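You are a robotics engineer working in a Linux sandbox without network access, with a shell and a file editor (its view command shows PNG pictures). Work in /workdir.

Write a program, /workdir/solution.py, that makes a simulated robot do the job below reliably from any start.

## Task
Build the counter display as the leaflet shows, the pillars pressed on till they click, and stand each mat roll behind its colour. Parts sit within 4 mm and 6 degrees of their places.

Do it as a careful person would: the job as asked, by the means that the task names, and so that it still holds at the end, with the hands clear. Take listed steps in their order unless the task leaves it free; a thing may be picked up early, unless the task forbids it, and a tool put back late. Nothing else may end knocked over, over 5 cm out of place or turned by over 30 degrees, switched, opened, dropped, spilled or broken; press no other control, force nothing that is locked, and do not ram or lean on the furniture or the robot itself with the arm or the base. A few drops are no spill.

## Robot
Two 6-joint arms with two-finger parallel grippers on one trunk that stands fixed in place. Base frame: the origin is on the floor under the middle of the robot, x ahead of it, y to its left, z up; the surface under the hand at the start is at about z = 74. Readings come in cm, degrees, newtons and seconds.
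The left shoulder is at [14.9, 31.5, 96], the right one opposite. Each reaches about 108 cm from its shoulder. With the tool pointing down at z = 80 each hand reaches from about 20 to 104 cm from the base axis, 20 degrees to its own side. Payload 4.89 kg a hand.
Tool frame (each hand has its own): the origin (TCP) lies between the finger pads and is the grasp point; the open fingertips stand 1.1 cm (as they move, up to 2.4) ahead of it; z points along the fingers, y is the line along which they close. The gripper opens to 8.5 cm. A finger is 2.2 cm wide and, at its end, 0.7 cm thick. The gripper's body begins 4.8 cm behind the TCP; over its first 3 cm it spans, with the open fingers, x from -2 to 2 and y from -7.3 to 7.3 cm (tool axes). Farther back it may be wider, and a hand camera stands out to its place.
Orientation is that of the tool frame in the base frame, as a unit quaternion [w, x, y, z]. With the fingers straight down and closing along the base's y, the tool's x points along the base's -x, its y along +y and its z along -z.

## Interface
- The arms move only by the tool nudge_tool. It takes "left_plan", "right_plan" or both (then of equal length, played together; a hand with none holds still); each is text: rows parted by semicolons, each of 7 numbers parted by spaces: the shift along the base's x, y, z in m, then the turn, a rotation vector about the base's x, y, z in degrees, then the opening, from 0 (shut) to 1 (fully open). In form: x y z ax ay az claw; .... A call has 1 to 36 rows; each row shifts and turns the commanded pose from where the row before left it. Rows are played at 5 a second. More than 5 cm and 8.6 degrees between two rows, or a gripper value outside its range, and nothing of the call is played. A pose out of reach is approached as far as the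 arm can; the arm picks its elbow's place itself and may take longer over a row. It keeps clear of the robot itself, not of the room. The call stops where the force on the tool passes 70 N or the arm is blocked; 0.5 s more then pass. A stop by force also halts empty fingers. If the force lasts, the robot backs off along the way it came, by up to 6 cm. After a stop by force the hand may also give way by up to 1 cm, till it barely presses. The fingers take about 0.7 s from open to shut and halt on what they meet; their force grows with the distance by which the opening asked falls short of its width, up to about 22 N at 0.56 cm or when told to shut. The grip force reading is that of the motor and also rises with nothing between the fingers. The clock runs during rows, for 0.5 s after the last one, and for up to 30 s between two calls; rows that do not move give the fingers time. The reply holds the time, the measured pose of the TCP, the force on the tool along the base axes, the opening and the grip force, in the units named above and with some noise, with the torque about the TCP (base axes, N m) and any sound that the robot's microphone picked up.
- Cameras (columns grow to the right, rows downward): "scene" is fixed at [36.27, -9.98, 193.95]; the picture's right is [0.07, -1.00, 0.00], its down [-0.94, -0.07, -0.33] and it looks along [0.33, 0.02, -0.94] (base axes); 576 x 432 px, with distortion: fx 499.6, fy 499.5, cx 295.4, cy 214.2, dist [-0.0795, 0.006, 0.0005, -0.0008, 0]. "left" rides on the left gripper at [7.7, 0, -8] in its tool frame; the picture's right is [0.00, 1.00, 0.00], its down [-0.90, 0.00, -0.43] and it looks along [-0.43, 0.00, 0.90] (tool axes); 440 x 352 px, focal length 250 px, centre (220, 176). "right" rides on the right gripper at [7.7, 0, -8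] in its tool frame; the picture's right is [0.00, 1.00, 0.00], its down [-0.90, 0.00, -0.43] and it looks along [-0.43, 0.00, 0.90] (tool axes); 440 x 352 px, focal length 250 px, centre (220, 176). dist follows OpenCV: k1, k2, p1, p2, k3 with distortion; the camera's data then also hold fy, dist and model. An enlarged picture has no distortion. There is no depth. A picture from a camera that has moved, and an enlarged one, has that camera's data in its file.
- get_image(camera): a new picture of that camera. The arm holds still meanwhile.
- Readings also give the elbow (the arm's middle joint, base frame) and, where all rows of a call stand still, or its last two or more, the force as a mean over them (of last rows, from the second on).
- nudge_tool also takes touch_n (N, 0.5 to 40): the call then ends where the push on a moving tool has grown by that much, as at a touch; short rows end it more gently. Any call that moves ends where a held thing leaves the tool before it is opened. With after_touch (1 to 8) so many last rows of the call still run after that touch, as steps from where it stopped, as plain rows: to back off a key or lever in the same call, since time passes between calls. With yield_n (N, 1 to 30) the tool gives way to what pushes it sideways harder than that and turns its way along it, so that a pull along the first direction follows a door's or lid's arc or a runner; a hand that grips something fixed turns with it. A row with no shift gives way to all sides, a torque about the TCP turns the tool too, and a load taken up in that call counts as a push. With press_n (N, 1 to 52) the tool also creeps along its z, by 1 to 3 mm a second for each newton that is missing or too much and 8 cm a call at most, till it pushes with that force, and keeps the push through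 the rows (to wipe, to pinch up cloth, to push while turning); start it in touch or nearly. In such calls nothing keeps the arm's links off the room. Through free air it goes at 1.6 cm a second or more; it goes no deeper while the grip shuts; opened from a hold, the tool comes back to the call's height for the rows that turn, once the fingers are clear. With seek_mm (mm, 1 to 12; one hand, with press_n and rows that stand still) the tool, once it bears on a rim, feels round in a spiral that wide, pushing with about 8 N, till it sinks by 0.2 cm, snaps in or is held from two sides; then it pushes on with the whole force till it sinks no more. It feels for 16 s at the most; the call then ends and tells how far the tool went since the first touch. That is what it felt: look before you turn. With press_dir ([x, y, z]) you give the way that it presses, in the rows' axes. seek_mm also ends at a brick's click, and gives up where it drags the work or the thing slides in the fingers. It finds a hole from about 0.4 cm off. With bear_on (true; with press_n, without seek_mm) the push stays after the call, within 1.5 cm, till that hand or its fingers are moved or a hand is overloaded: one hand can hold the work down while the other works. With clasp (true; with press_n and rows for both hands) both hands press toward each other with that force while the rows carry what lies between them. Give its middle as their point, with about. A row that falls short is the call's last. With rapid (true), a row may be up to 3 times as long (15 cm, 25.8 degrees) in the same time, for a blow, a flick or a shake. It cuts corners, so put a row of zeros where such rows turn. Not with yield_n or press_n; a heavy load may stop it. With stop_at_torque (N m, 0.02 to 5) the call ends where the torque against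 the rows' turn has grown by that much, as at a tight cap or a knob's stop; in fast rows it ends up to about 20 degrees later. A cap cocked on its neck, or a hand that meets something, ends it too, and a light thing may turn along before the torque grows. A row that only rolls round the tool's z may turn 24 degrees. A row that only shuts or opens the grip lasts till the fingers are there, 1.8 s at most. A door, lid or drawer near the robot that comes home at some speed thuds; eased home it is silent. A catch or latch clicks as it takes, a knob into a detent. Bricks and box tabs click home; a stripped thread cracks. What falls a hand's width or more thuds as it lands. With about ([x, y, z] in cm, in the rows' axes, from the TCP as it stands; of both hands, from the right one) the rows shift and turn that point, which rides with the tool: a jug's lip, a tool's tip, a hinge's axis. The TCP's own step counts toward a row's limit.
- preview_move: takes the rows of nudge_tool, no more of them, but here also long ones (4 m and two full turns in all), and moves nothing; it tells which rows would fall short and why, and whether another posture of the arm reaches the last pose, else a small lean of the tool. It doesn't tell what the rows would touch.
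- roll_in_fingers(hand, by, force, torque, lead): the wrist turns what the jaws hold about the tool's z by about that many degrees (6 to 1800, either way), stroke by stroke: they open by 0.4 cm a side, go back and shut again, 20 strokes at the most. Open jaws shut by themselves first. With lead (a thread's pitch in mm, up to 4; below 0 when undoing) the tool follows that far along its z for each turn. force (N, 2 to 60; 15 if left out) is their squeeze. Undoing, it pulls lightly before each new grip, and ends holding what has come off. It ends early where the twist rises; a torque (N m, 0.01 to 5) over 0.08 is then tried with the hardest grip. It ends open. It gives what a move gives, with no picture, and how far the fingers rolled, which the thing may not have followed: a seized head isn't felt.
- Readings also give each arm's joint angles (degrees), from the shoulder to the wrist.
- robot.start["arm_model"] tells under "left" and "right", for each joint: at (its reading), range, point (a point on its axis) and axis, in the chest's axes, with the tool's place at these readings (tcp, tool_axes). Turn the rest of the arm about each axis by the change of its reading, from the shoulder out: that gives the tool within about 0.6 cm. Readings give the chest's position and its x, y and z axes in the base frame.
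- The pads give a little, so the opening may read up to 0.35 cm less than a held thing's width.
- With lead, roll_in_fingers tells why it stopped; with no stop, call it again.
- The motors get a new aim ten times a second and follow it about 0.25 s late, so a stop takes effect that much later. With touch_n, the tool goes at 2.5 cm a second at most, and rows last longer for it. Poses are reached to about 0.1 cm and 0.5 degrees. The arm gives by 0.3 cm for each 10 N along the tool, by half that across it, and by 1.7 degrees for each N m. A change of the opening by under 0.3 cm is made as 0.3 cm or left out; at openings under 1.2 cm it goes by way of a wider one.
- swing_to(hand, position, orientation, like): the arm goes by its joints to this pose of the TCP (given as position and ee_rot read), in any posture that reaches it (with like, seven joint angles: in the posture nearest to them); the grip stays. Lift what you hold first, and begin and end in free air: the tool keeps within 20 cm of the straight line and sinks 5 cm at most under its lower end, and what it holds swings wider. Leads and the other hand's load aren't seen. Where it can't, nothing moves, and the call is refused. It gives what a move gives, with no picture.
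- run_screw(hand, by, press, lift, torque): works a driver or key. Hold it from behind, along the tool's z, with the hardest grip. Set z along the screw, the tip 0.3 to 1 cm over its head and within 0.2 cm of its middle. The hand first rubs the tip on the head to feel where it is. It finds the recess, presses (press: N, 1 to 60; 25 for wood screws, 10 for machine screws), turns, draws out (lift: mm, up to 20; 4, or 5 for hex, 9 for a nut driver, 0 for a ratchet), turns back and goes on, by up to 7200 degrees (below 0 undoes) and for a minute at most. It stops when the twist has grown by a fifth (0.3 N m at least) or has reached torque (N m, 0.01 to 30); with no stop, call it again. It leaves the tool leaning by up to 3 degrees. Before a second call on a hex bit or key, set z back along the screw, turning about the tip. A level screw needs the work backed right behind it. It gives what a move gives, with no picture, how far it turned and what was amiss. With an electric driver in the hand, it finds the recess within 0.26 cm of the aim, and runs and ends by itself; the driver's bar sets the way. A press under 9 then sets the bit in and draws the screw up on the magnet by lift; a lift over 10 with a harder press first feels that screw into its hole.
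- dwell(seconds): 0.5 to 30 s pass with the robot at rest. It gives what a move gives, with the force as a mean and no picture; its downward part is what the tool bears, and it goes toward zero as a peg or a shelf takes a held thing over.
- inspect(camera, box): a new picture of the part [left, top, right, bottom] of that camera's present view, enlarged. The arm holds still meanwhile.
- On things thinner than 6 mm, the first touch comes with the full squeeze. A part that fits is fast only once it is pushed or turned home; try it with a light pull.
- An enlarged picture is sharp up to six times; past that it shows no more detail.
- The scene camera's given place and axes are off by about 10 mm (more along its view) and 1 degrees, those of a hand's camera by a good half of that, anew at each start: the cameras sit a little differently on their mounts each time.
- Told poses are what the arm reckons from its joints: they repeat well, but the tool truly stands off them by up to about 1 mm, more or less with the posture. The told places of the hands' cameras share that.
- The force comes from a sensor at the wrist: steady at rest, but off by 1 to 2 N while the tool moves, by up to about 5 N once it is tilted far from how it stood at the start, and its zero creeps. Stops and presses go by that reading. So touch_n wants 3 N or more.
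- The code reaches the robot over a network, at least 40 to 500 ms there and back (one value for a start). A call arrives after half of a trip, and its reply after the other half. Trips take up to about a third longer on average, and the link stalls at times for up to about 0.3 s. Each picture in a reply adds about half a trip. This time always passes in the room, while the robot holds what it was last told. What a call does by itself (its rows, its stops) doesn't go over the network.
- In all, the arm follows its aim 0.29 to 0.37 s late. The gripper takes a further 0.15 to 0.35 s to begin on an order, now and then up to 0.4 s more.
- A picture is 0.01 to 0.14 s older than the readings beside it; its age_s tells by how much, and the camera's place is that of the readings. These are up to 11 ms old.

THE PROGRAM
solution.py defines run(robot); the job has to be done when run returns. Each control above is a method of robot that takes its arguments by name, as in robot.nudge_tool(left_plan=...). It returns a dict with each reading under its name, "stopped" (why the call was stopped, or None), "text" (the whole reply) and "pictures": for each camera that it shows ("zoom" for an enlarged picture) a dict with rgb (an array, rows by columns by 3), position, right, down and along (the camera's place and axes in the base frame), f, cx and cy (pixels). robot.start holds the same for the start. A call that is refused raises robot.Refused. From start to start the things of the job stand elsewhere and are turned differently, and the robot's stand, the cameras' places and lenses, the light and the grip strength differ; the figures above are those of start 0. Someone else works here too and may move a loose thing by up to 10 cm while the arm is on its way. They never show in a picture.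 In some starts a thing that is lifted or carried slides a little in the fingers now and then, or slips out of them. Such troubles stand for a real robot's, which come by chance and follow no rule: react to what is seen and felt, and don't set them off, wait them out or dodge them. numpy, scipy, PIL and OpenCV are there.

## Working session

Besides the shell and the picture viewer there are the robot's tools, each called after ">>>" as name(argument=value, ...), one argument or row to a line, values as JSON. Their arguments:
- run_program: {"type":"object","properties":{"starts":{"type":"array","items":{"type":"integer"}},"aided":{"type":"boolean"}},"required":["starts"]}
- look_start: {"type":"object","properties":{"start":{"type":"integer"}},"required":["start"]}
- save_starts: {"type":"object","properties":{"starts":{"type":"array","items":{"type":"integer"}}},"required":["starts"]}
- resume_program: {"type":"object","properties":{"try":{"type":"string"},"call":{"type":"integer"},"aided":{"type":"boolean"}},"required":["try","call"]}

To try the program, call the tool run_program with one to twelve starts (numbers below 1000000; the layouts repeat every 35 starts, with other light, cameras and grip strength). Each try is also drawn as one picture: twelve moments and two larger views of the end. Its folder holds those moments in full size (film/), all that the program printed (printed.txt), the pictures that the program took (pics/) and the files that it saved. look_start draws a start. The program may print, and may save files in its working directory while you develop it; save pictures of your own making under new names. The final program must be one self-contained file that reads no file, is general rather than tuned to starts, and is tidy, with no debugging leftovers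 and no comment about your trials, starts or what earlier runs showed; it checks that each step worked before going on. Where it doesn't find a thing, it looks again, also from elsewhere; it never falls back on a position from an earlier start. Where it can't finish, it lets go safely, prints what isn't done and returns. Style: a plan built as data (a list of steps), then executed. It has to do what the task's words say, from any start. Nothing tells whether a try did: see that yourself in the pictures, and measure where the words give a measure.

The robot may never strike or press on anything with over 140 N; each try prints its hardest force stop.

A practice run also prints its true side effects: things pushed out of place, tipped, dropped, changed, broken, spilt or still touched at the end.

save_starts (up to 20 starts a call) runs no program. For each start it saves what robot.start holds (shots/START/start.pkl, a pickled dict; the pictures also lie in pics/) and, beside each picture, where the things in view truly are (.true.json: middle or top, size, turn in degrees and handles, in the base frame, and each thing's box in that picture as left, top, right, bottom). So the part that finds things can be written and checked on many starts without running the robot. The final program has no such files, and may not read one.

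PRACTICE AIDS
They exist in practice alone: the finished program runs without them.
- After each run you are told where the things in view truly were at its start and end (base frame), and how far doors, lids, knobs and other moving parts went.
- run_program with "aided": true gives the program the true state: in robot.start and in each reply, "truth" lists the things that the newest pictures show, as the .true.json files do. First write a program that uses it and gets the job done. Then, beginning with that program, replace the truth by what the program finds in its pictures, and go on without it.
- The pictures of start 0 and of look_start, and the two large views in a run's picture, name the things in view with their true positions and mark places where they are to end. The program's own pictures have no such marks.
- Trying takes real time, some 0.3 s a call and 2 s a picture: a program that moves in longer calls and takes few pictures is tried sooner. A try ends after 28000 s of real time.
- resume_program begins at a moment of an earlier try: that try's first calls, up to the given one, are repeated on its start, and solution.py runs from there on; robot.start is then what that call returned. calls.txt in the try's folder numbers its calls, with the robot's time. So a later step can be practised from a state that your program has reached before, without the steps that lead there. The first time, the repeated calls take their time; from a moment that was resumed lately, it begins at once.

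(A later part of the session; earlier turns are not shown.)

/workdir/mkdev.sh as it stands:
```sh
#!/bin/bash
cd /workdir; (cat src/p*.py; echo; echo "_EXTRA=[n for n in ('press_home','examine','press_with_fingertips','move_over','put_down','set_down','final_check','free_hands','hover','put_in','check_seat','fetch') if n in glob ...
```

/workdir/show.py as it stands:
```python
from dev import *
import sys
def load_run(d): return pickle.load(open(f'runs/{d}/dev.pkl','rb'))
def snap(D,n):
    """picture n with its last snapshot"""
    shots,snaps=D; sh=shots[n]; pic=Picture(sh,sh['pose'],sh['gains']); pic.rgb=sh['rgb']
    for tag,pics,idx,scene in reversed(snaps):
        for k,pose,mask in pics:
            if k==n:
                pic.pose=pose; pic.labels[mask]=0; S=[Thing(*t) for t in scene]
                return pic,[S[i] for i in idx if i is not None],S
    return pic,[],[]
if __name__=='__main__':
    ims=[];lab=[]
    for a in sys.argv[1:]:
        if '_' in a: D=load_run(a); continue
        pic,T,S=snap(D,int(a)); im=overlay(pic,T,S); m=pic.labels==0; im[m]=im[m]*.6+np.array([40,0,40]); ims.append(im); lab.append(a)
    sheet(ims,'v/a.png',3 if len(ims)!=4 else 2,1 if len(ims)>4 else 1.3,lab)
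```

```bash
cd /workdir && cat src/p6_job.py
```

```text
# ---------------------------------------------------------------- picking up and setting down

HEADROOM = 2.5


def with_holder(work, part):
    holders = [holder for holder in work.loose("card holder") if distance(holder.pose, part.pose) < 3]
    return [part] + (holders if part.kind == "card" else [])


def examine(work, pillar):
    """A closer look at a lying pillar, to tell at which end its peg is."""
    arm = work.take_turn("left" if pillar.middle()[1] > 0 else "right")
    work.view(arm, [pillar], (26, 32, 40), lambda sights, _: 5 * np.linalg.norm(sights + UP, axis=1))
    pictures = [arm.picture(np.vstack([pillar.corners() - 2, pillar.corners() + 2]))]
    guesses, others = variants(pillar), work.all_but(pillar)
    for guess in guesses:
        fit(pictures, [guess], [sliding([guess])], others, ROUGH + FINE)
    pillar.pose = max(guesses, key=lambda guess: support(pictures, [guess], others, 0.12)).pose
    if not follow(pictures, [pillar], [pillar], work.things):
        raise Trouble("the pillar is not where it was")


def watch(work, arm, things):
    """Brings the other hand's camera to where it sees what this hand handles, and these things."""
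    face, weight = things[0].pose[:3, 1], 9 if things[0].kind == "card" else 1
    work.view(work.other(arm), things, (34, 44, 56),
              lambda sights, _: 6 * np.abs(sights[:, 2] + 0.5) - weight * np.abs(sights @ face))


def watcher_picture(work, arm, around):
    picture = work.other(arm).picture(around)
    picture.blot(np.delete(arm.balls(), arm.load_rows(), 0), 0.6)
    return picture


def between_pads(tool, pose, hold):
    """The jaws centre a part and turn it to lie flat between them; along them it stays as it is."""
    slack = inv(tool) @ pose @ hold
    pitch = turn_between(np.eye(4), slack)[1]
    return tool @ offset([slack[0, 3], 0, slack[2, 3], 0, pitch, 0]) @ inv(hold)


def approach(work, source, side, number):
    """Brings an open hand to just before its grip on a part; returns the arm."""
    arm = work.take_turn(side)
    work.tried.append((side, number))
    work.travel(arm, source.best(side, number)[1] @ shift(z=-APPROACH), source.handling.opening)
    return arm


def pick_up(work, arm, source, number):
    part, handling = source.part, source.handling
    hold, group = handling.grips[number][1], with_holder(work, part)
    on_part = inv(part.pose) @ source.best(arm.side, number)[1]
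    around = np.vstack([part.corners() - 1, part.corners() + 1])
    if part.kind == "card":
        watch(work, arm, [part])
    picture = watcher_picture(work, arm, around) if part.kind == "card" else arm.picture(around)
    if not follow([picture], [part], group, work.things):
        raise Trouble(f"the {part.kind} is not where it was")
    goal = part.pose @ on_part
    arm.go(goal @ shift(z=-APPROACH))
    if arm.feel(goal, 5) and distance(arm.tool, goal) > 0.3:
        arm.go(arm.tool @ shift(z=-APPROACH))
        raise Trouble(f"something is in the way to the {part.kind}")
    arm.go(goal)
    arm.set_opening(0)
    if not arm.holds(part):
        let_go(arm, part)
        raise Trouble(f"the fingers missed the {part.kind}")
    twin = min(handling.twins, key=lambda t: np.abs(inv(t @ hold) @ on_part - np.eye(4)).sum())
    part.pose = part.pose @ twin
    motion = between_pads(arm.tool, part.pose, hold) @ inv(part.pose)
    for thing in group:
        thing.pose = motion @ thing.pose
    part.squeeze = arm.gap / handling.width if part.kind in COLUMNS else 1.0
    arm.hold(part)
    arm.grip, arm.origin = number, part.pose
    gripped, axis = arm.tool, part.pose[:3, 2] * np.sign(part.pose[2, 2])
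    try:
        arm.go(shift(*(axis if axis[2] > 0.95 else UP) * (source.rise + 0.5)) @ gripped, 1.2)
    except Trouble:
        if arm.holds(part):
            arm.feel(gripped, 4)
            let_go(arm, part)
        raise


def let_go(arm, part):
    """Eases the grip, so that the part settles between the pads, then opens and backs off."""
    arm.hold(None)
    part.squeeze = 1.0
    arm.play([arm.tool] * 3, HANDLING[part.kind].width + 0.4)
    arm.set_opening(HANDLING[part.kind].opening)
    arm.go(arm.tool @ shift(z=-APPROACH), 1.5)


def set_down(work, arm, pose):
    """Lowers the load at a free place till it bears on something, and lets go of it."""
    part = arm.load
    rise = rise_to_free(Thing(part.kind, pose), work.all_but(part))
    work.park(work.other(arm))
    work.travel(arm, shift(z=rise + HEADROOM) @ pose @ inv(arm.in_hand))
    find_in_hand(work, arm, [arm.picture(part.corners())])
    arm.go(shift(z=rise) @ pose @ inv(arm.in_hand), 1.0)
    arm.feel(shift(z=-1.5) @ pose @ inv(arm.in_hand), 4)
    let_go(arm, part)


def free_places(work, part, near):
    """The stances of a part on the bare table, the nearest to this point first."""
    others = work.all_but(part)
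    rests = [turn(z=yaw) for yaw in (range(0, 360, 30) if part.kind == "deck" else [0])]
    if part.is_rod() and part.is_lying():
        rests += [turn(z=yaw) @ RESTS[part.kind][1][0] for yaw in range(0, 360, 45)]
    for x, y in sorted(GRID[::8, ::8].reshape(-1, 2), key=lambda place: np.linalg.norm(place - near)):
        for rest in rests:
            resting = Thing(part.kind, shift(x, y, TABLE_TOP) @ rest)
            body = resting.solids()[0]
            if min(cv2.pointPolygonTest(work.table, at[:2].tolist(), True) for at in body.corners()) < 0:
                continue
            balls = body.balls()
            if min((other.gap(balls[:, :3]) - balls[:, 3]).min() for other in others) > 2.5:
                yield Stance(resting, others, HEADROOM)


def put_down(work, arm):
    """Frees a hand of its load: the card goes back into its holder, other parts onto the table."""
    if arm.load.kind == "card":
        return set_down(work, arm, arm.origin)
    for stop in free_places(work, arm.load, arm.origin[:2, 3]):
        pose = stop.gripped(arm.side, arm.grip)
        tools = [shift(z=height) @ pose @ inv(arm.in_hand) for height in (0, stop.lift)]
        if stop.best(arm.side, arm.grip)[0] < 2 and reachable(arm.side, tools).all():
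            return set_down(work, arm, pose)
    raise Trouble(f"no room for the {arm.load.kind}")


def move_over(work, source, target):
    """Takes a part to a place on the table from which one grip brings it to its target."""
    if choose_grip(source, source)[0] < np.inf:
        for stop in free_places(work, source.part, target.part.middle()[:2] - (12, 0)):
            cost, side, number = choose_grip(source, stop, work.tried)
            if cost < np.inf and choose_grip(stop, target)[0] < 8:
                arm = approach(work, source, side, number)
                pick_up(work, arm, source, number)
                return set_down(work, arm, stop.gripped(side, number))
    raise Trouble(f"no grip serves for the {source.part.kind}")


# ---------------------------------------------------------------- putting in

# How far a part may be off in the fingers: slid down, turned as well, anyhow, or once measured.
SLID = np.array([0.1, 0.08, 0.5, 0.4, 0.3, 0.4])
TURNED = np.array([0.1, 0.08, 0.5, 0.4, 4.0, 0.4])
ASKEW = np.array([1.0, 0.1, 1.0, 1.0, 10.0, 1.0])
STEADY = np.array([0.08, 0.04, 0.1, 0.2, 0.2, 0.2])
ACROSS = np.array([0, 1, 0, 1, 0, 1])  # which of these go across the pads
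# Where else a part may have got to in the fingers, how far off that may be, and how doubtful it is.
SLIPS = [(shift(z=z), SLID, 0.04 * abs(z)) for z in (1, -1, -2)] + [(shift(z=-0.5), ASKEW, 0.15)]
SLIPS += [(turn(y=pitch), TURNED, 0.04) for pitch in either_way(5, 11)]
WIDE_SLIPS = [(shift(x), ASKEW, 0.12) for x in either_way(2, 4, 6)]
CLICK_FORCE = 20
SLOT_PLAY = 3  # by so many degrees the card may lean in its slot
WATCHED = ("deck", "card")  # the hand that holds these cannot see where they go
AIMS = 0.3 * np.vstack([np.zeros((2, 3)), circle(6)[[1, 4, 2, 5, 0, 3]], 2 * circle(4)])


def level_frame(tool):
    """The frame at the fingers with z upward and y along the line on which they close."""
    return placed(turn(z=np.degrees(np.arctan2(-tool[0, 1], tool[1, 1]))), tool[:3, 3])


def play_in_hand(arm, part, play):
    return Freedom([part], play * HANDLING[part.kind].give ** ACROSS, [level_frame(arm.tool)])


def find_in_hand(work, arm, pictures):
    """Measures how the load sits in the fingers, in which it may have slid or turned."""
    part, others, frame = arm.load, work.all_but(arm.load), level_frame(arm.tool)
    start = between_pads(arm.tool, part.pose, HANDLING[part.kind].grips[arm.grip][1])

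    def fitted(slip, play, doubt):
        guess = replace(part, pose=frame @ slip @ inv(frame) @ start)
        fit(pictures, [guess], [play_in_hand(arm, guess, play)], others, ROUGH + FINE)
        if part.kind in COLUMNS:  # its bands tell best how far a roll has slid
            doubt += 1.5 * (0.9 - likeness(pictures[0], guess))
        return max(support([p], [guess], others, 0.12) for p in pictures) - doubt, guess

    def better(best, rivals, apart):
        """A rival counts only where it differs from the simpler guess by more than the noise."""
        unlike = [rival for rival in rivals if np.abs(rival[1].corners() - best[1].corners()).max() > apart]
        return max([best] + unlike, key=lambda pair: pair[0])

    score, guess = better(fitted(np.eye(4), SLID, 0), [fitted(np.eye(4), TURNED, 0)], 0.3)
    if score < 0.75:
        slips = SLIPS + WIDE_SLIPS * (part.kind in WATCHED)
        score, guess = better((score, guess), [fitted(*slip) for slip in slips], 0.5)
    if score > 0.3:
        part.pose = guess.pose
        arm.hold(part)


def pictures_of(work, arm, part, seat, enlarged=True):
    """Pictures of a part and its seat: that of the working hand, then that of the watching one."""
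    carrier = work.carrier()
    around = (carrier.pose @ seat)[:3, 3] + (4 if part.kind == "pillar" else 7) * circle(8)
    pictures = [arm.picture(np.vstack([part.corners(), around]) if enlarged else None)]
    if part.kind in WATCHED:
        both = np.vstack([part.corners(), carrier.corners()])
        pictures.append(watcher_picture(work, arm, both if enlarged else None))
    return pictures


def relate(work, pictures, part, freedom):
    """Fits a part and the display in the same pictures; tells whether the display is there."""
    marks, before = work.marks(), [member.pose for member in work.display]
    cameras = [Freedom([picture], [0.12] * 3 + [0.2] * 3) for picture in pictures]
    follow(pictures, marks, work.display, work.things, 0.7)
    fit(pictures, marks + [part], [sliding(work.display, 0.3), freedom] + cameras, work.things, FINE)
    if support(pictures, marks, work.things) > needed(marks[0]):
        return True
    for member, pose in zip(work.display, before):
        member.pose = pose
    return False


def sight_in(work, arm, seat):
    """Measures how the load sits in the hand and where the display stands; False if it is gone."""
    part = arm.load
    pictures = pictures_of(work, arm, part, seat)
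    find_in_hand(work, arm, pictures)
    if not relate(work, pictures, part, play_in_hand(arm, part, STEADY)):
        part.pose = arm.tool @ arm.in_hand
        return False
    arm.hold(part)
    return True


def hover(work, arm, place):
    """Carries the load to above its place on the base; returns the seat on the carrier."""
    part = arm.load
    target = Stance(Thing(part.kind, work.display[0].pose @ place), work.all_but(part), HEADROOM)
    if target.best(arm.side, arm.grip)[0] == np.inf:
        raise Trouble(f"this grip does not serve for the {part.kind}")
    seated = target.gripped(arm.side, arm.grip)
    work.park(work.other(arm))
    work.travel(arm, shift(z=target.lift) @ seated @ inv(arm.in_hand))
    if part.kind in WATCHED:
        watch(work, arm, [part] + work.marks())
    return inv(work.carrier().pose) @ seated, target.rise


def line_up(work, arm, seat, rise):
    """Brings the load straight over its seat, so high above it; False if the display is gone."""
    for _ in range(4):
        if not sight_in(work, arm, seat):
            return False
        wanted = shift(z=rise) @ work.carrier().pose @ seat
        error = replace(arm.load, pose=wanted).corners() - arm.load.corners()
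        if np.abs(error[:, :2]).max() > 1.0:
            arm.go(shift(z=HEADROOM) @ wanted @ inv(arm.in_hand), 1.0)
            continue
        arm.go(wanted @ inv(arm.in_hand), 1.0)
        if np.abs(error[:, :2]).max() < 0.15 and np.abs(error[:, 2]).max() < HEADROOM + 0.5:
            break
    return True


def sits(work, part, seat):
    found, wanted = part.corners(), replace(part, pose=work.carrier().pose @ seat).corners()
    return (np.abs(np.sort(found[:, 2]) - np.sort(wanted[:, 2])).max() < 0.55
            and np.linalg.norm((found - wanted).mean(0)[:2]) < 0.75)


def put_in(work, arm, place):
    """Carries the load to its place and lowers it in; returns its seat on the carrier."""
    part = arm.load
    seat, rise = hover(work, arm, place)
    for aim in AIMS:
        if not line_up(work, arm, seat, rise):
            pictures = pictures_of(work, arm, part, seat, False)
            work.rise(arm, 12)
            if not work.locate_display(pictures + pictures_of(work, arm, part, seat, False), work.things):
                raise Trouble("the display is not where it was")
            seat, rise = hover(work, arm, place)
            continue
        aside = shift(*level_frame(arm.tool)[:3, :3] @ aim)
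        goal = aside @ work.carrier().pose @ seat @ inv(arm.in_hand)
        if any(aim):
            arm.go(shift(z=rise) @ goal)
        arm.feel(shift(z=-0.9) @ goal, 9 if part.kind == "pillar" else 6)
        if part.kind == "pillar" and 0.45 < arm.tool[2, 3] - goal[2, 3] < 1.8:
            arm.seek(CLICK_FORCE)
        short = arm.tool[2, 3] - goal[2, 3]
        if part.kind == "pillar" and "snap" in arm.heard:
            return seat
        if part.kind in COLUMNS and short < 4:
            return seat  # it is through the deck, which would come along if it were drawn out askew
        # A wide part that is caught at one end turns in the fingers, so the height alone is no proof.
        if short < 0.45 and (part.kind not in WATCHED or sight_in(work, arm, seat) and sits(work, part, seat)):
            return seat
        arm.go(shift(z=max(rise, short + 1.2)) @ goal, 1.0)
    raise Trouble(f"the {part.kind} does not go in")


def press_home(arm, force):
    """Pushes straight down; tells whether the catch has clicked."""
    if "snap" not in arm.heard:
        arm.feel(shift(z=-2.0) @ arm.tool, force, 0.25)
    return "snap" in arm.heard


def press_with_fingertips(arm, pillar):
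    """Pushes on a pillar's peg with the shut fingers, harder than its catch can withstand."""
    corner = np.sign(arm.tool[2, 0]) * -1.0 * min(abs(arm.tool[2, 0]) * 8, 1)
    on_peg = placed(arm.tool, apply(pillar.pose, 7.1 * UP)) @ shift(-corner, 0, -fingertip(0))
    start = arm.tool
    arm.go(shift(z=2) @ start)
    arm.set_opening(0)
    arm.go(shift(z=1.5) @ on_peg)
    arm.feel(shift(z=-0.5) @ on_peg, 4)
    press_home(arm, 28)
    arm.go(shift(z=2) @ start)
    arm.set_opening(HANDLING["pillar"].opening)


def check_seat(work, arm, part, seat):
    """Looks at the part just let go of, which has to sit in its seat; returns how it leans."""
    pictures, others = pictures_of(work, arm, part, seat), work.all_but(part)
    play = [0.3, 0.3, 0.5, 2, 2, 2 * (part.kind == "deck")]
    if part.kind == "card":
        play = [0.2, 0.02, 0.1, 2, 0.3, 0.1]
        guesses = [Thing("card", part.pose @ turn(x=lean)) for lean in either_way(0, SLOT_PLAY)]
        part.pose = max(guesses, key=lambda guess: support(pictures, [guess], others, 0.25)).pose
    if not relate(work, pictures, part, Freedom([part], play)):
        raise Trouble("the display is not where it was")
    if max(support([picture], [part], work.things) for picture in pictures) < 0.35:
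        raise Trouble(f"the {part.kind} is not in its seat")
    if not sits(work, part, seat):
        raise Trouble(f"the {part.kind} does not sit right")
    lean, part.pose = part.pose[:3, 2] - UP, work.carrier().pose @ seat
    return lean


def set_upright(work, arm, card, seat, lean):
    """A card that leans in the play of its slot is gripped again and let go of further over."""
    tool = arm.tool @ shift(z=APPROACH)
    for _ in range(3):
        if np.degrees(np.linalg.norm(lean)) < SLOT_PLAY / 2:
            break
        tool = shift(*-0.15 * lean / np.linalg.norm(lean)) @ tool
        arm.go(tool, 1.0)
        arm.set_opening(0)
        let_go(arm, card)
        lean = check_seat(work, arm, card, seat)


# ---------------------------------------------------------------- the job

ATTEMPTS, ROUNDS = 5, 3


@dataclass
class Step:
    """One part to be fitted, its place on the base and, once done, the part that sits there."""
    kind: str
    place: np.ndarray
    name: str
    part: Thing = None

    def finish(self, work, part):
        self.part = part
        work.display.append(part)

    def is_open(self, work):
        return self.part not in work.display


def make_plan(base):
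    """The leaflet's steps. Of like parts the farthest go first, so the hand need not pass them."""
    def farthest_first(places, side):
        shoulder = apply(inv(base.pose) @ MIRROR[side], SHOULDER)[:2]
        return sorted(places, key=lambda place: -np.linalg.norm(place - shoulder))

    colour_at = {x: kind for kind, x in COLUMNS.items()}
    plan = [Step("pillar", shift(x, y, 2.0), f"pillar {number + 1} on its stud")
            for number, (x, y) in enumerate(farthest_first(STUDS, "right"))]
    plan += [Step("deck", shift(z=8.0), "the deck on the pillars")]
    plan += [Step(colour_at[x], shift(x, y, 1.2), f"the {'front' if y < 0 else 'back'} {colour_at[x]}")
             for x, y in farthest_first(RECESSES, "left")]
    return plan + [Step("card", shift(0, SLOT, 8.6), "the header card in its slot")]


def choose_part(work, step):
    """The loose part that suits a step best, as it stands and as it is to stand."""
    seated = Thing(step.kind, work.display[0].pose @ step.place)
    parts = work.loose(step.kind)
    in_the_way = [part for part in parts if seated.gap(part.middle()) < 2]
    if not parts:
        raise Trouble(f"no {step.kind} is to be seen")
    return min(((Stance(part, work.all_but(part), skews=SKEWS if step.kind == "card" else (0,)),
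                 Stance(seated, work.all_but(part), HEADROOM)) for part in in_the_way or parts),
               key=lambda stances: choose_grip(*stances, work.tried)[0])


def fetch(work, step):
    """Takes a part for this step with a grip that serves at its place; returns arm and part."""
    for arm in work.loaded():
        return arm, arm.load
    source, target = choose_part(work, step)
    # A pillar or roll that already stands in its seat is not lifted: it might take more along.
    stays = source.part.is_rod() and sits(work, source.part, work.seat(step.place))
    if step.kind == "pillar" and source.part.is_lying():
        examine(work, source.part)
        source, target = choose_part(work, step)
    if choose_grip(source, target)[0] >= BLIND and step.kind != "card" and not stays:
        move_over(work, source, target)
        source, target = choose_part(work, step)
    cost, side, number = choose_grip(source, target, work.tried)
    if cost == np.inf:
        raise Trouble(f"no grip serves for the {step.kind}")
    arm = approach(work, source, side, number)
    if not stays:
        pick_up(work, arm, source, number)
    return arm, source.part


def fit_part(work, step):
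    arm, part = fetch(work, step)
    seat, arm.heard = work.seat(step.place), ""
    if arm.load:
        seat = put_in(work, arm, step.place)
        clicked = step.kind == "pillar" and press_home(arm, CLICK_FORCE)
        part.pose = work.carrier().pose @ seat
        if clicked:
            step.finish(work, part)
            return let_go(arm, part)
        let_go(arm, part)
    lean = check_seat(work, arm, part, seat)
    if step.kind == "pillar":
        press_with_fingertips(arm, part)
        check_seat(work, arm, part, seat)
    if step.kind == "card":
        set_upright(work, arm, part, seat, lean)
    step.finish(work, part)


def free_hands(work, keep=None):
    """Forgets a load that is gone and puts down one that is held, unless it is of this kind."""
    for arm in work.loaded():
        if not arm.holds(arm.load):
            work.things.remove(arm.load)
            arm.hold(None)
        elif arm.load.kind != keep:
            put_down(work, arm)


def carry_out(work, step):
    """Does a step; after a trouble it surveys the table and tries anew."""
    work.tried = []
    for work.setbacks in range(ATTEMPTS):
        try:
            if work.setbacks:
                free_hands(work, keep="card" if work.setbacks != 3 else None)
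                work.survey()
            if step.is_open(work):
                fit_part(work, step)
            return
        except Trouble as trouble:
            print(f"{step.name}: {trouble}")
    raise Trouble(f"gave up on {step.name}")


def withdraw(work):
    """Leaves the hands empty and clear of everything."""
    try:
        free_hands(work)
    except Trouble as trouble:
        print(trouble)
        for arm in work.loaded():
            arm.feel(placed(arm.tool, at_height(arm.tool[:2, 3], 0)), 4)
            let_go(arm, arm.load)
    work.park_both()


def open_steps(work, plan):
    return [step for step in plan if step.is_open(work)]


def run(robot):
    work, plan = Workplace(robot), []
    try:
        work.survey(work.calibrate())
        plan = make_plan(work.display[0])
        for _ in range(ROUNDS):
            for step in open_steps(work, plan):
                carry_out(work, step)
            work.survey()
            if not open_steps(work, plan):
                break
    except Trouble as trouble:
        print(trouble)
    try:
        withdraw(work)
    except Trouble as trouble:
        print(f"clearing the hands: {trouble}")
    undone = [step.name for step in open_steps(work, plan)] if plan else ["everything"]
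    print("Not done: " + ", ".join(undone) if undone else "The display is built.")
```

```bash
cd /workdir && cat t45.py fake.py wrap.py ed.py sm.py
```

```text
# any-pose finder on the incomplete surveys
from show import *
import dev
NAME={'pillar':'pillar','deck':'hole deck','card':'header card'}
def cases(d):
    D=load_run(d); shots,snaps=D; last=None
    for tag,pics,idx,scene in snaps:
        if tag!='locate': continue
        S=[Thing(*t) for t in scene]
        miss=[k for n,k in enumerate(LOOSE) if sum(t.kind==k for t in S)<=LOOSE[:n].count(k)]
        if not miss: last=None; continue
        key=(tuple(miss),len([t for t in S if t.pose[2,3]>75]))
        if key==last: continue
        last=key; P=[]
        for k,pose,mask in pics:
            p=Picture(shots[k],pose,shots[k]['gains']); p.labels[mask]=0; p.rgb=shots[k]['rgb']; P.append(p)
        tr={(x['name'],tuple(x['centre'])):x for k,_,_ in pics for x in shots[k]['truth'] or []}
        yield miss[0],P,S,list(tr.values()),pics[0][0]
def err(t,tr):
    c=apply(t.pose,[0,0,{'pillar':3.55,'deck':1.3}.get(t.kind,7.5)])
    q=min((x for x in tr if x['name']==NAME.get(t.kind,'mat roll')),key=lambda x:np.linalg.norm(c-x['centre']))
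    return f"true {q['centre']} err {c-q['centre']} tilt {np.degrees(np.arccos(np.clip(t.pose[2,2],-1,1))):.0f}/{q['tilt']}"
if __name__=='__main__':
    for r in sys.argv[1].split(','):
        for d in sorted(glob.glob(f'runs/{r}*')):
            for kind,P,S,tr,n in cases(d[5:]):
                t0=time.time(); s,t=find_fallen(kind,P,S); t1=time.time()
                s2,t2=find_fallen(kind,P,S+[t])
                print(d[5:],n,kind,f'{s:.2f} (next {s2:.2f})',err(t,tr),f'{t1-t0:.1f}s',flush=True)
from show import *
def fake_work(S,tools,gaps=(8.5,8.5)):
    w=Workplace.__new__(Workplace); w.arms={}
    for side,g in zip(('right','left'),gaps):
        a=Arm.__new__(Arm); a.side=side; a.load=None; a.in_hand=None; a.gap=g; a.opening=g; a.tool=tools.get(side,mirrored(side,PARKED)); w.arms[side]=a
    w.things=S; w.display=[t for t in S if t.kind=='base']; w.tried=[]; w.setbacks=0; w.dice=np.random.default_rng(0)
    w.table=cv2.convexHull(np.float32([[55,-50],[55,50],[115,50],[115,-50]]))
    def travel(arm,goal,opening=None): arm.set_tool(goal)
    w.travel=travel
    return w


# ================================================================ development wrapper
import pickle, time, traceback
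_LOG = open('log.txt', 'w'); _PICS = []; _STATE = {'clock': 0, 'truth': {}, 'depth': 0, 'calls': 0}
np.set_printoptions(formatter={'float_kind': lambda v: f'{v:.2f}'.replace('0.', '.', int(abs(v) < .995)).replace('-.00', '0').replace('.00', '0' if abs(v) < .5 else '')}, linewidth=200)
def log(*a):
    print(f"{_STATE['clock']:6.1f} #{_STATE['calls']:<3}" + ' ' * _STATE['depth'], *a, file=_LOG, flush=True)
class _Spy:
    def __init__(s, r): s.r = r; s.start = r.start; s.Refused = r.Refused
    def __getattr__(s, n):
        def call(**k):
            r = getattr(s.r, n)(**k); _STATE['calls'] += 1
            _STATE['clock'] = r.get('clock', _STATE['clock'])
            if r.get('truth') is not None and r.get('pictures'): _STATE['truth'] = r['truth']
            if n == 'nudge_tool':
                side = 'left' if 'left_plan' in k else 'right'
                if r['stopped'] or r.get('heard') or 'touch_n' in k or 'seek_mm' in k:
                    log('.', side[0], k.get('touch_n') or ('SEEK' if 'seek_mm' in k else None), str(r['stopped'])[:0 if 'as was asked' in str(r['stopped']) else 200], 'heard' if r.get('heard') else '', r.get('heard') or '', 'p', r[side + '_position'], 'F', r[side + '_wrist_force'], 'gap', r[side + '_finger_gap'])
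            return r
        return call
_pinit = Picture.__init__
def _pi(s, shot, pose, gains):
    _pinit(s, shot, pose, gains); s.shot = shot; s.number = len(_PICS); s.truth = _STATE['truth']; _PICS.append(s)
Picture.__init__ = _pi
_NAMES = {'base': 'display base', 'deck': 'hole deck', 'card': 'header card', 'pillar': 'pillar', 'roll holder': 'roll holder', 'leaflet': 'leaflet'}
def _terr(t, pics):
    c = apply(t.pose, [0, 0, {'pillar': 3.55, 'leaflet': 13.25, 'base': 1.5, 'deck': 1.3, 'roll holder': 1.6}.get(t.kind, 7.5)])
    q = min((x for p in pics for x in (p.truth or []) if x['name'] == _NAMES.get(t.kind, 'mat roll')), key=lambda x: np.linalg.norm(c - x['centre']), default=None)
    return '' if q is None else f"err {c - q['centre']}" + (f" yaw {(yaw_of(t.pose) - q['yaw'] + 90) % 180 - 90:.1f}" if t.kind in ('base', 'deck', 'card') else '') + f" tilt {np.degrees(np.arccos(min(1, abs(t.pose[2, 2])))):.1f}/{q['tilt']}"
_SNAPS = []
def _snap(tag, pics, things, scene):
    _SNAPS.append((tag, [(p.number, p.pose.copy(), p.labels == 0) for p in pics[:6]], [scene.index(t) if t in scene else None for t in things], [(t.kind, t.pose.copy(), t.squeeze) for t in scene]))
def _wrap(owner, name, after=None):
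    f = getattr(owner, name) if isinstance(owner, type) else owner[name]
    def g(*a, **k):
        pre = after(a, None, None) if after else None
        _STATE['depth'] += 1
        try: r = f(*a, **k)
        except Trouble as e:
            if not getattr(e, 'told', 0): log('!!', name, type(e).__name__, e); e.told = 1
            raise
        finally: _STATE['depth'] -= 1
        if after: after(a, r, pre or True)
        return r
    setattr(owner, name, g) if isinstance(owner, type) else owner.__setitem__(name, g)
def _a_settle(a, r, pre):
    t = a[1][0]
    if pre is None: return [t.pose]
    if len(a) < 5 and (len(a[0]) <= 4 or not r):
        log('settle', t.kind, r, 'pic', a[0][0].number, 'moved', (t.pose - pre[0])[:3, 3], f'sup {support(a[0], a[1], a[3]):.2f}', _terr(t, a[0]))
        _snap('settle', a[0], a[1], list(a[3]))
def _a_sight(a, r, pre):
    w, arm = a[0], a[1]
    if pre is None: return [arm.in_hand, w.carrier().pose, len(_PICS)]
    P = _PICS[pre[2]:]; d = arm.in_hand @ inv(pre[0])
    log('sight', r, 'pic', pre[2], 'inhand', d[:3, 3], turn_between(np.eye(4), d), f'sup {support(P, [arm.load], w.things):.2f}', 'carrier', (w.carrier().pose - pre[1])[:2, 3], f'{yaw_of(w.carrier().pose @ inv(pre[1])):.2f} sup {support(P, w.marks(), w.things):.2f}', _terr(arm.load, P), '|', _terr(w.carrier(), P).split(' tilt')[0])
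    _snap('sight', P, [arm.load] + w.marks(), list(w.things))
def _a_check(a, r, pre):
    pass
_cs = check_seat
def check_seat(work, arm, part, seat):
    n = len(_PICS)
    lean = None
    try: lean = _cs(work, arm, part, seat); return lean
    finally:
        P = _PICS[n:]; d = inv(work.carrier().pose @ seat) @ part.pose
        log('CHECK pic', n, *(('off', d[:3, 3], turn_between(np.eye(4), d)) if lean is None else ('lean', np.degrees(lean[:2]))), f'sup {support(P, [part], work.things):.2f} carrier {support(P, work.marks(), work.things):.2f}', _terr(part, P))
        _snap('check', P, [part] + work.marks(), list(work.things))
def _a_pick(a, r, pre):
    if pre is None:
        G = a[2].handling.grips[a[3]][1]
        log('PICK', a[2].part.kind, a[1].side, 'grip', a[3], f'tilt {np.degrees(np.arctan2(G[0, 2], -G[2, 2])):.0f}', 'at', a[2].part.pose[:3, 3], f'cost {a[2].best(a[1].side, a[3])[0]:.1f}')
def _a_locate(a, r, pre):
    if pre is not None:
        log('LOCATE', r, ' '.join(f'{t.kind[:4]}{"*" * (t in a[0].display)} {support(a[1], [t], a[0].things):.2f}' + (' ' + _terr(t, a[1])[4:].split(']')[0] + ']' if max([0] + [abs(float(v)) for v in _terr(t, a[1])[5:].split(']')[0].split()]) > .3 else '') for t in a[0].things if t.kind not in ('card holder', 'unseen')))
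        _snap('locate', a[1], [t for t in a[0].things if t.kind not in ('card holder', 'unseen')], list(a[0].things))
def _a_step(a, r, pre):
    if pre is None: log('STEP', a[1].name)
_wrap(globals(), 'follow', _a_settle); _wrap(Workplace, 'locate', _a_locate)
_wrap(globals(), 'sight_in', _a_sight); _wrap(globals(), 'pick_up', _a_pick); _wrap(globals(), 'approach'); _wrap(globals(), 'fit_part', _a_step)
for _n in ('travel', 'calibrate', 'survey', 'view'): _wrap(Workplace, _n)
for _n in _EXTRA: _wrap(globals(), _n, lambda a, r, pre, _n=_n: log(_n, '->', r if isinstance(r, bool) else '') if pre and _n not in ('hover', 'put_in', 'check_seat', 'fetch') else None)
def _final():
    tr = {}
    for p in _PICS[-6:]:
        for x in p.truth or []: tr[x['name'], tuple(np.round(x['centre'], 0))] = x
    base = next((x for x in tr.values() if x['name'] == 'display base'), None)
    if base is None: return
    B = inv(shift(*base['centre'][:2], 74) @ turn(z=base['yaw'])); out = []; ok = 0
    want = {'pillar': [(x, y, 5.55) for x, y in STUDS], 'hole deck': [(0, 0, 9.3)], 'header card': [(0, s * SLOT, 16.1) for s in (1, -1)], 'mat roll': [(x, s * y, 8.7) for x, y in RECESSES for s in (1, -1)]}
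    for x in tr.values():
        if x['name'] in want:
            e = min((apply(B, x['centre']) - w for w in want[x['name']]), key=np.linalg.norm)
            out.append(f"{x['name'].split()[-1][:4]} {np.linalg.norm(e):.2f}/{x['tilt']}")
    log('FINAL', ' '.join(sorted(out)))
_run = run
def run(robot):
    t0 = time.time()
    try: _run(_Spy(robot))
    except Exception: log(traceback.format_exc()); print(traceback.format_exc()[-400:])
    try: _final()
    except Exception: log(traceback.format_exc())
    log('END', f'real {time.time() - t0:.0f}s cpu {time.process_time():.0f}s pics {len(_PICS)}')
    pickle.dump(([dict(p.shot, pose=p.pose, gains=p.gains, truth=p.truth) for p in _PICS], _SNAPS), open('dev.pkl', 'wb'))
def sub(f,a,b):
    s=open(f).read(); assert s.count(a)==1,(f,a,s.count(a)); open(f,'w').write(s.replace(a,b))
def between(f,a,b,new):
    s=open(f).read(); assert s.count(a)==1,(f,a); i=s.index(a); j=s.index(b,i) if b else len(s); open(f,'w').write(s[:i]+new+s[j:])
G,T,V,M,C,J=[f'/workdir/src/{n}.py' for n in('p1_geometry','p2_things','p3_vision','p4_motion','p5_cell','p6_job')]
import sys,glob,re
for d in sorted(glob.glob(f'runs/{sys.argv[1]}_*'),key=lambda x:int(x.split('start')[1])):
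    L=open(d+'/log.txt').read().splitlines(); o=[]; cur=None
    for l in L:
        w=l.split()
        if 'STEP' in l: cur=[w[4][:2] if w[3]=='pillar' else ''.join(x[0] for x in w[4:6]) ,'',0,'']; cur[0]=('P' if w[3]=='pillar' else '')+cur[0]; o.append(cur)
        elif cur is None: continue
        elif 'PICK' in l: m=re.search(r'(left|right) grip \d+ tilt (\S+)',l); cur[1]+=m[1][0].upper()+m[2]
        elif re.search(r'\. [lr] [69] ',l): cur[2]+=1
        elif 'DROP' in l: cur[3]+=' DROP'
        elif 'slipped out' in l: pass
        elif 'move_over' in l and '!!' not in l: cur[3]+=' moved'
        elif '!!' in l: cur[3]+=' !'+l.split('Trouble')[1][:34]
        elif 'sight False' in l: cur[3]+=' gone'
        elif 'SEEK' in l: cur[3]+=' seek'
        elif 'press_with' in l: cur[3]+=' tips'
        elif 'sight True' in l:
            v=[float(x) for x in re.search(r'inhand \[(.*?)\] \[(.*?)\]',l)[1].split()]; r=[float(x) for x in re.search(r'inhand \[(.*?)\] \[(.*?)\]',l)[2].split()]
            if max(map(abs,v))>.6 or max(map(abs,r))>3: cur[3]+=f' slid{max(map(abs,v)):.1f}/{max(map(abs,r)):.0f}'
    print(d.split('_')[1],' '.join(f"{a}:{b}{'x'+str(n) if n!=1 else ''}{'('+t.strip()+')' if t else ''}" for a,b,n,t in o), L[-1].split('END')[0].split()[0]+'s', next((' | '+' '.join(f'{k}{max(re.findall(k+r" (\S+)",l),default=None)}x{l.count(k)}' for k in('pill','deck','roll','card')) for l in L if 'FINAL' in l),''),'TRACEBACK' if any('Traceback' in l for l in L) else '')
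```

```bash
cd /workdir && ./mkdev.sh && cat show.py z.py && ls runs | tail -30 && time python3 t45.py 035,025_start8
```

```text
from dev import *
import sys
def load_run(d): return pickle.load(open(f'runs/{d}/dev.pkl','rb'))
def snap(D,n):
    """picture n with its last snapshot"""
    shots,snaps=D; sh=shots[n]; pic=Picture(sh,sh['pose'],sh['gains']); pic.rgb=sh['rgb']
    for tag,pics,idx,scene in reversed(snaps):
        for k,pose,mask in pics:
            if k==n:
                pic.pose=pose; pic.labels[mask]=0; S=[Thing(*t) for t in scene]
                return pic,[S[i] for i in idx if i is not None],S
    return pic,[],[]
if __name__=='__main__':
    ims=[];lab=[]
    for a in sys.argv[1:]:
        if '_' in a: D=load_run(a); continue
        pic,T,S=snap(D,int(a)); im=overlay(pic,T,S); m=pic.labels==0; im[m]=im[m]*.6+np.array([40,0,40]); ims.append(im); lab.append(a)
    sheet(ims,'v/a.png',3 if len(ims)!=4 else 2,1 if len(ims)>4 else 1.3,lab)
from show import *
ims=[]
for a in sys.argv[1:]:
    if '_' in a: D=load_run(a); continue
    pic,T,S=snap(D,int(a)); ims.append(overlay(pic,T,S,scale=2))
sheet(ims,'v/a.png',2,1)
031_start11
031_start15
031_start20
031_start21
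031_start22
031_start23
031_start24
031_start6
032_start35
032_start36
032_start37
032_start38
032_start39
032_start40
032_start41
032_start42
032_start46
032_start50
032_start55
032_start59
033_start40
034_start40
035_start43
035_start44
035_start45
035_start47
035_start48
035_start49
035_start51
035_start52
035_start43 15 pillar 0.49 (next 0.82) true [77.2, -8.4, 77.0] err [19.93 69.98 -1.59] tilt 145/90 5.6s
035_start43 33 pillar 0.48 (next 0.82) true [85.0, -1.0, 79.6] err [12.83 64.47 -5.3 ] tilt 147/0 5.6s
035_start43 47 pillar 0.55 (next 0.82) true [85.0, -1.0, 79.6] err [10.83 59.47 -1.48] tilt 36/0 5.7s
035_start47 15 pillar 0.40 (next 0.94) true [91.8, 0.7, 79.5] err [ 6.43 63.25 -2.64] tilt 134/0 5.6s
035_start47 34 pillar 0.53 (next 0.94) true [77.1, 9.4, 79.7] err [-13.39  -9.56  21.13] tilt 54/0 5.5s
035_start48 46 red roll 0.25 (next 0.19) true [88.1, 8.9, 90.1] err [ 4.73  4.04 -5.89] tilt 117/0 7.3s
035_start48 69 red roll 0.24 (next 0.28) true [91.2, 4.0, 82.7] err [-2.13  6.29  2.71] tilt 110/0 7.5s
035_start49 40 deck 0.31 (next 0.45) true [90.4, -16.3, 81.8] err [ 2.8   1.89 -4.21] tilt 130/23 9.7s
035_start51 15 pillar 0.96 (next 0.46) true [88.4, 5.2, 79.5] err [-0.05 -0.07 -0.99] tilt 179/0 5.9s
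035_start51 31 pillar 0.95 (next 0.47) true [88.2, 5.1, 79.5] err [ 0.04 -0.11 -1.03] tilt 179/0 5.9s
035_start51 48 pillar 0.45 (next 0.95) true [72.4, -7.2, 77.5] err [-10.37   7.6   21.51] tilt 58/0 5.2s
035_start51 63 pillar 0.95 (next 0.46) true [88.2, 5.1, 79.5] err [ 0.01 -0.11 -1.07] tilt 179/0 5.4s
035_start52 23 pillar 0.57 (next 0.95) true [87.5, 10.4, 79.6] err [11.38 54.74 -2.83] tilt 149/0 4.9s
035_start52 69 pillar 0.55 (next 0.45) true [86.1, 14.0, 79.6] err [13.03 50.94 -3.25] tilt 143/0 5.0s
025_start8 53 card 0.93 (next 0.72) true [98.5, 16.4, 75.2] err [-0.03  0.04  0.02] tilt 98/97 7.7s
real	3m8.533s
user	3m5.258s
sys	0m0.533s
```

```bash
cd /workdir && python3 show.py 035_start48 46 47 48 49 50 51 && cp v/a.png v/b.png && python3 show.py 035_start49 40 41 42 43 44 45
```

```text
(no output)
```

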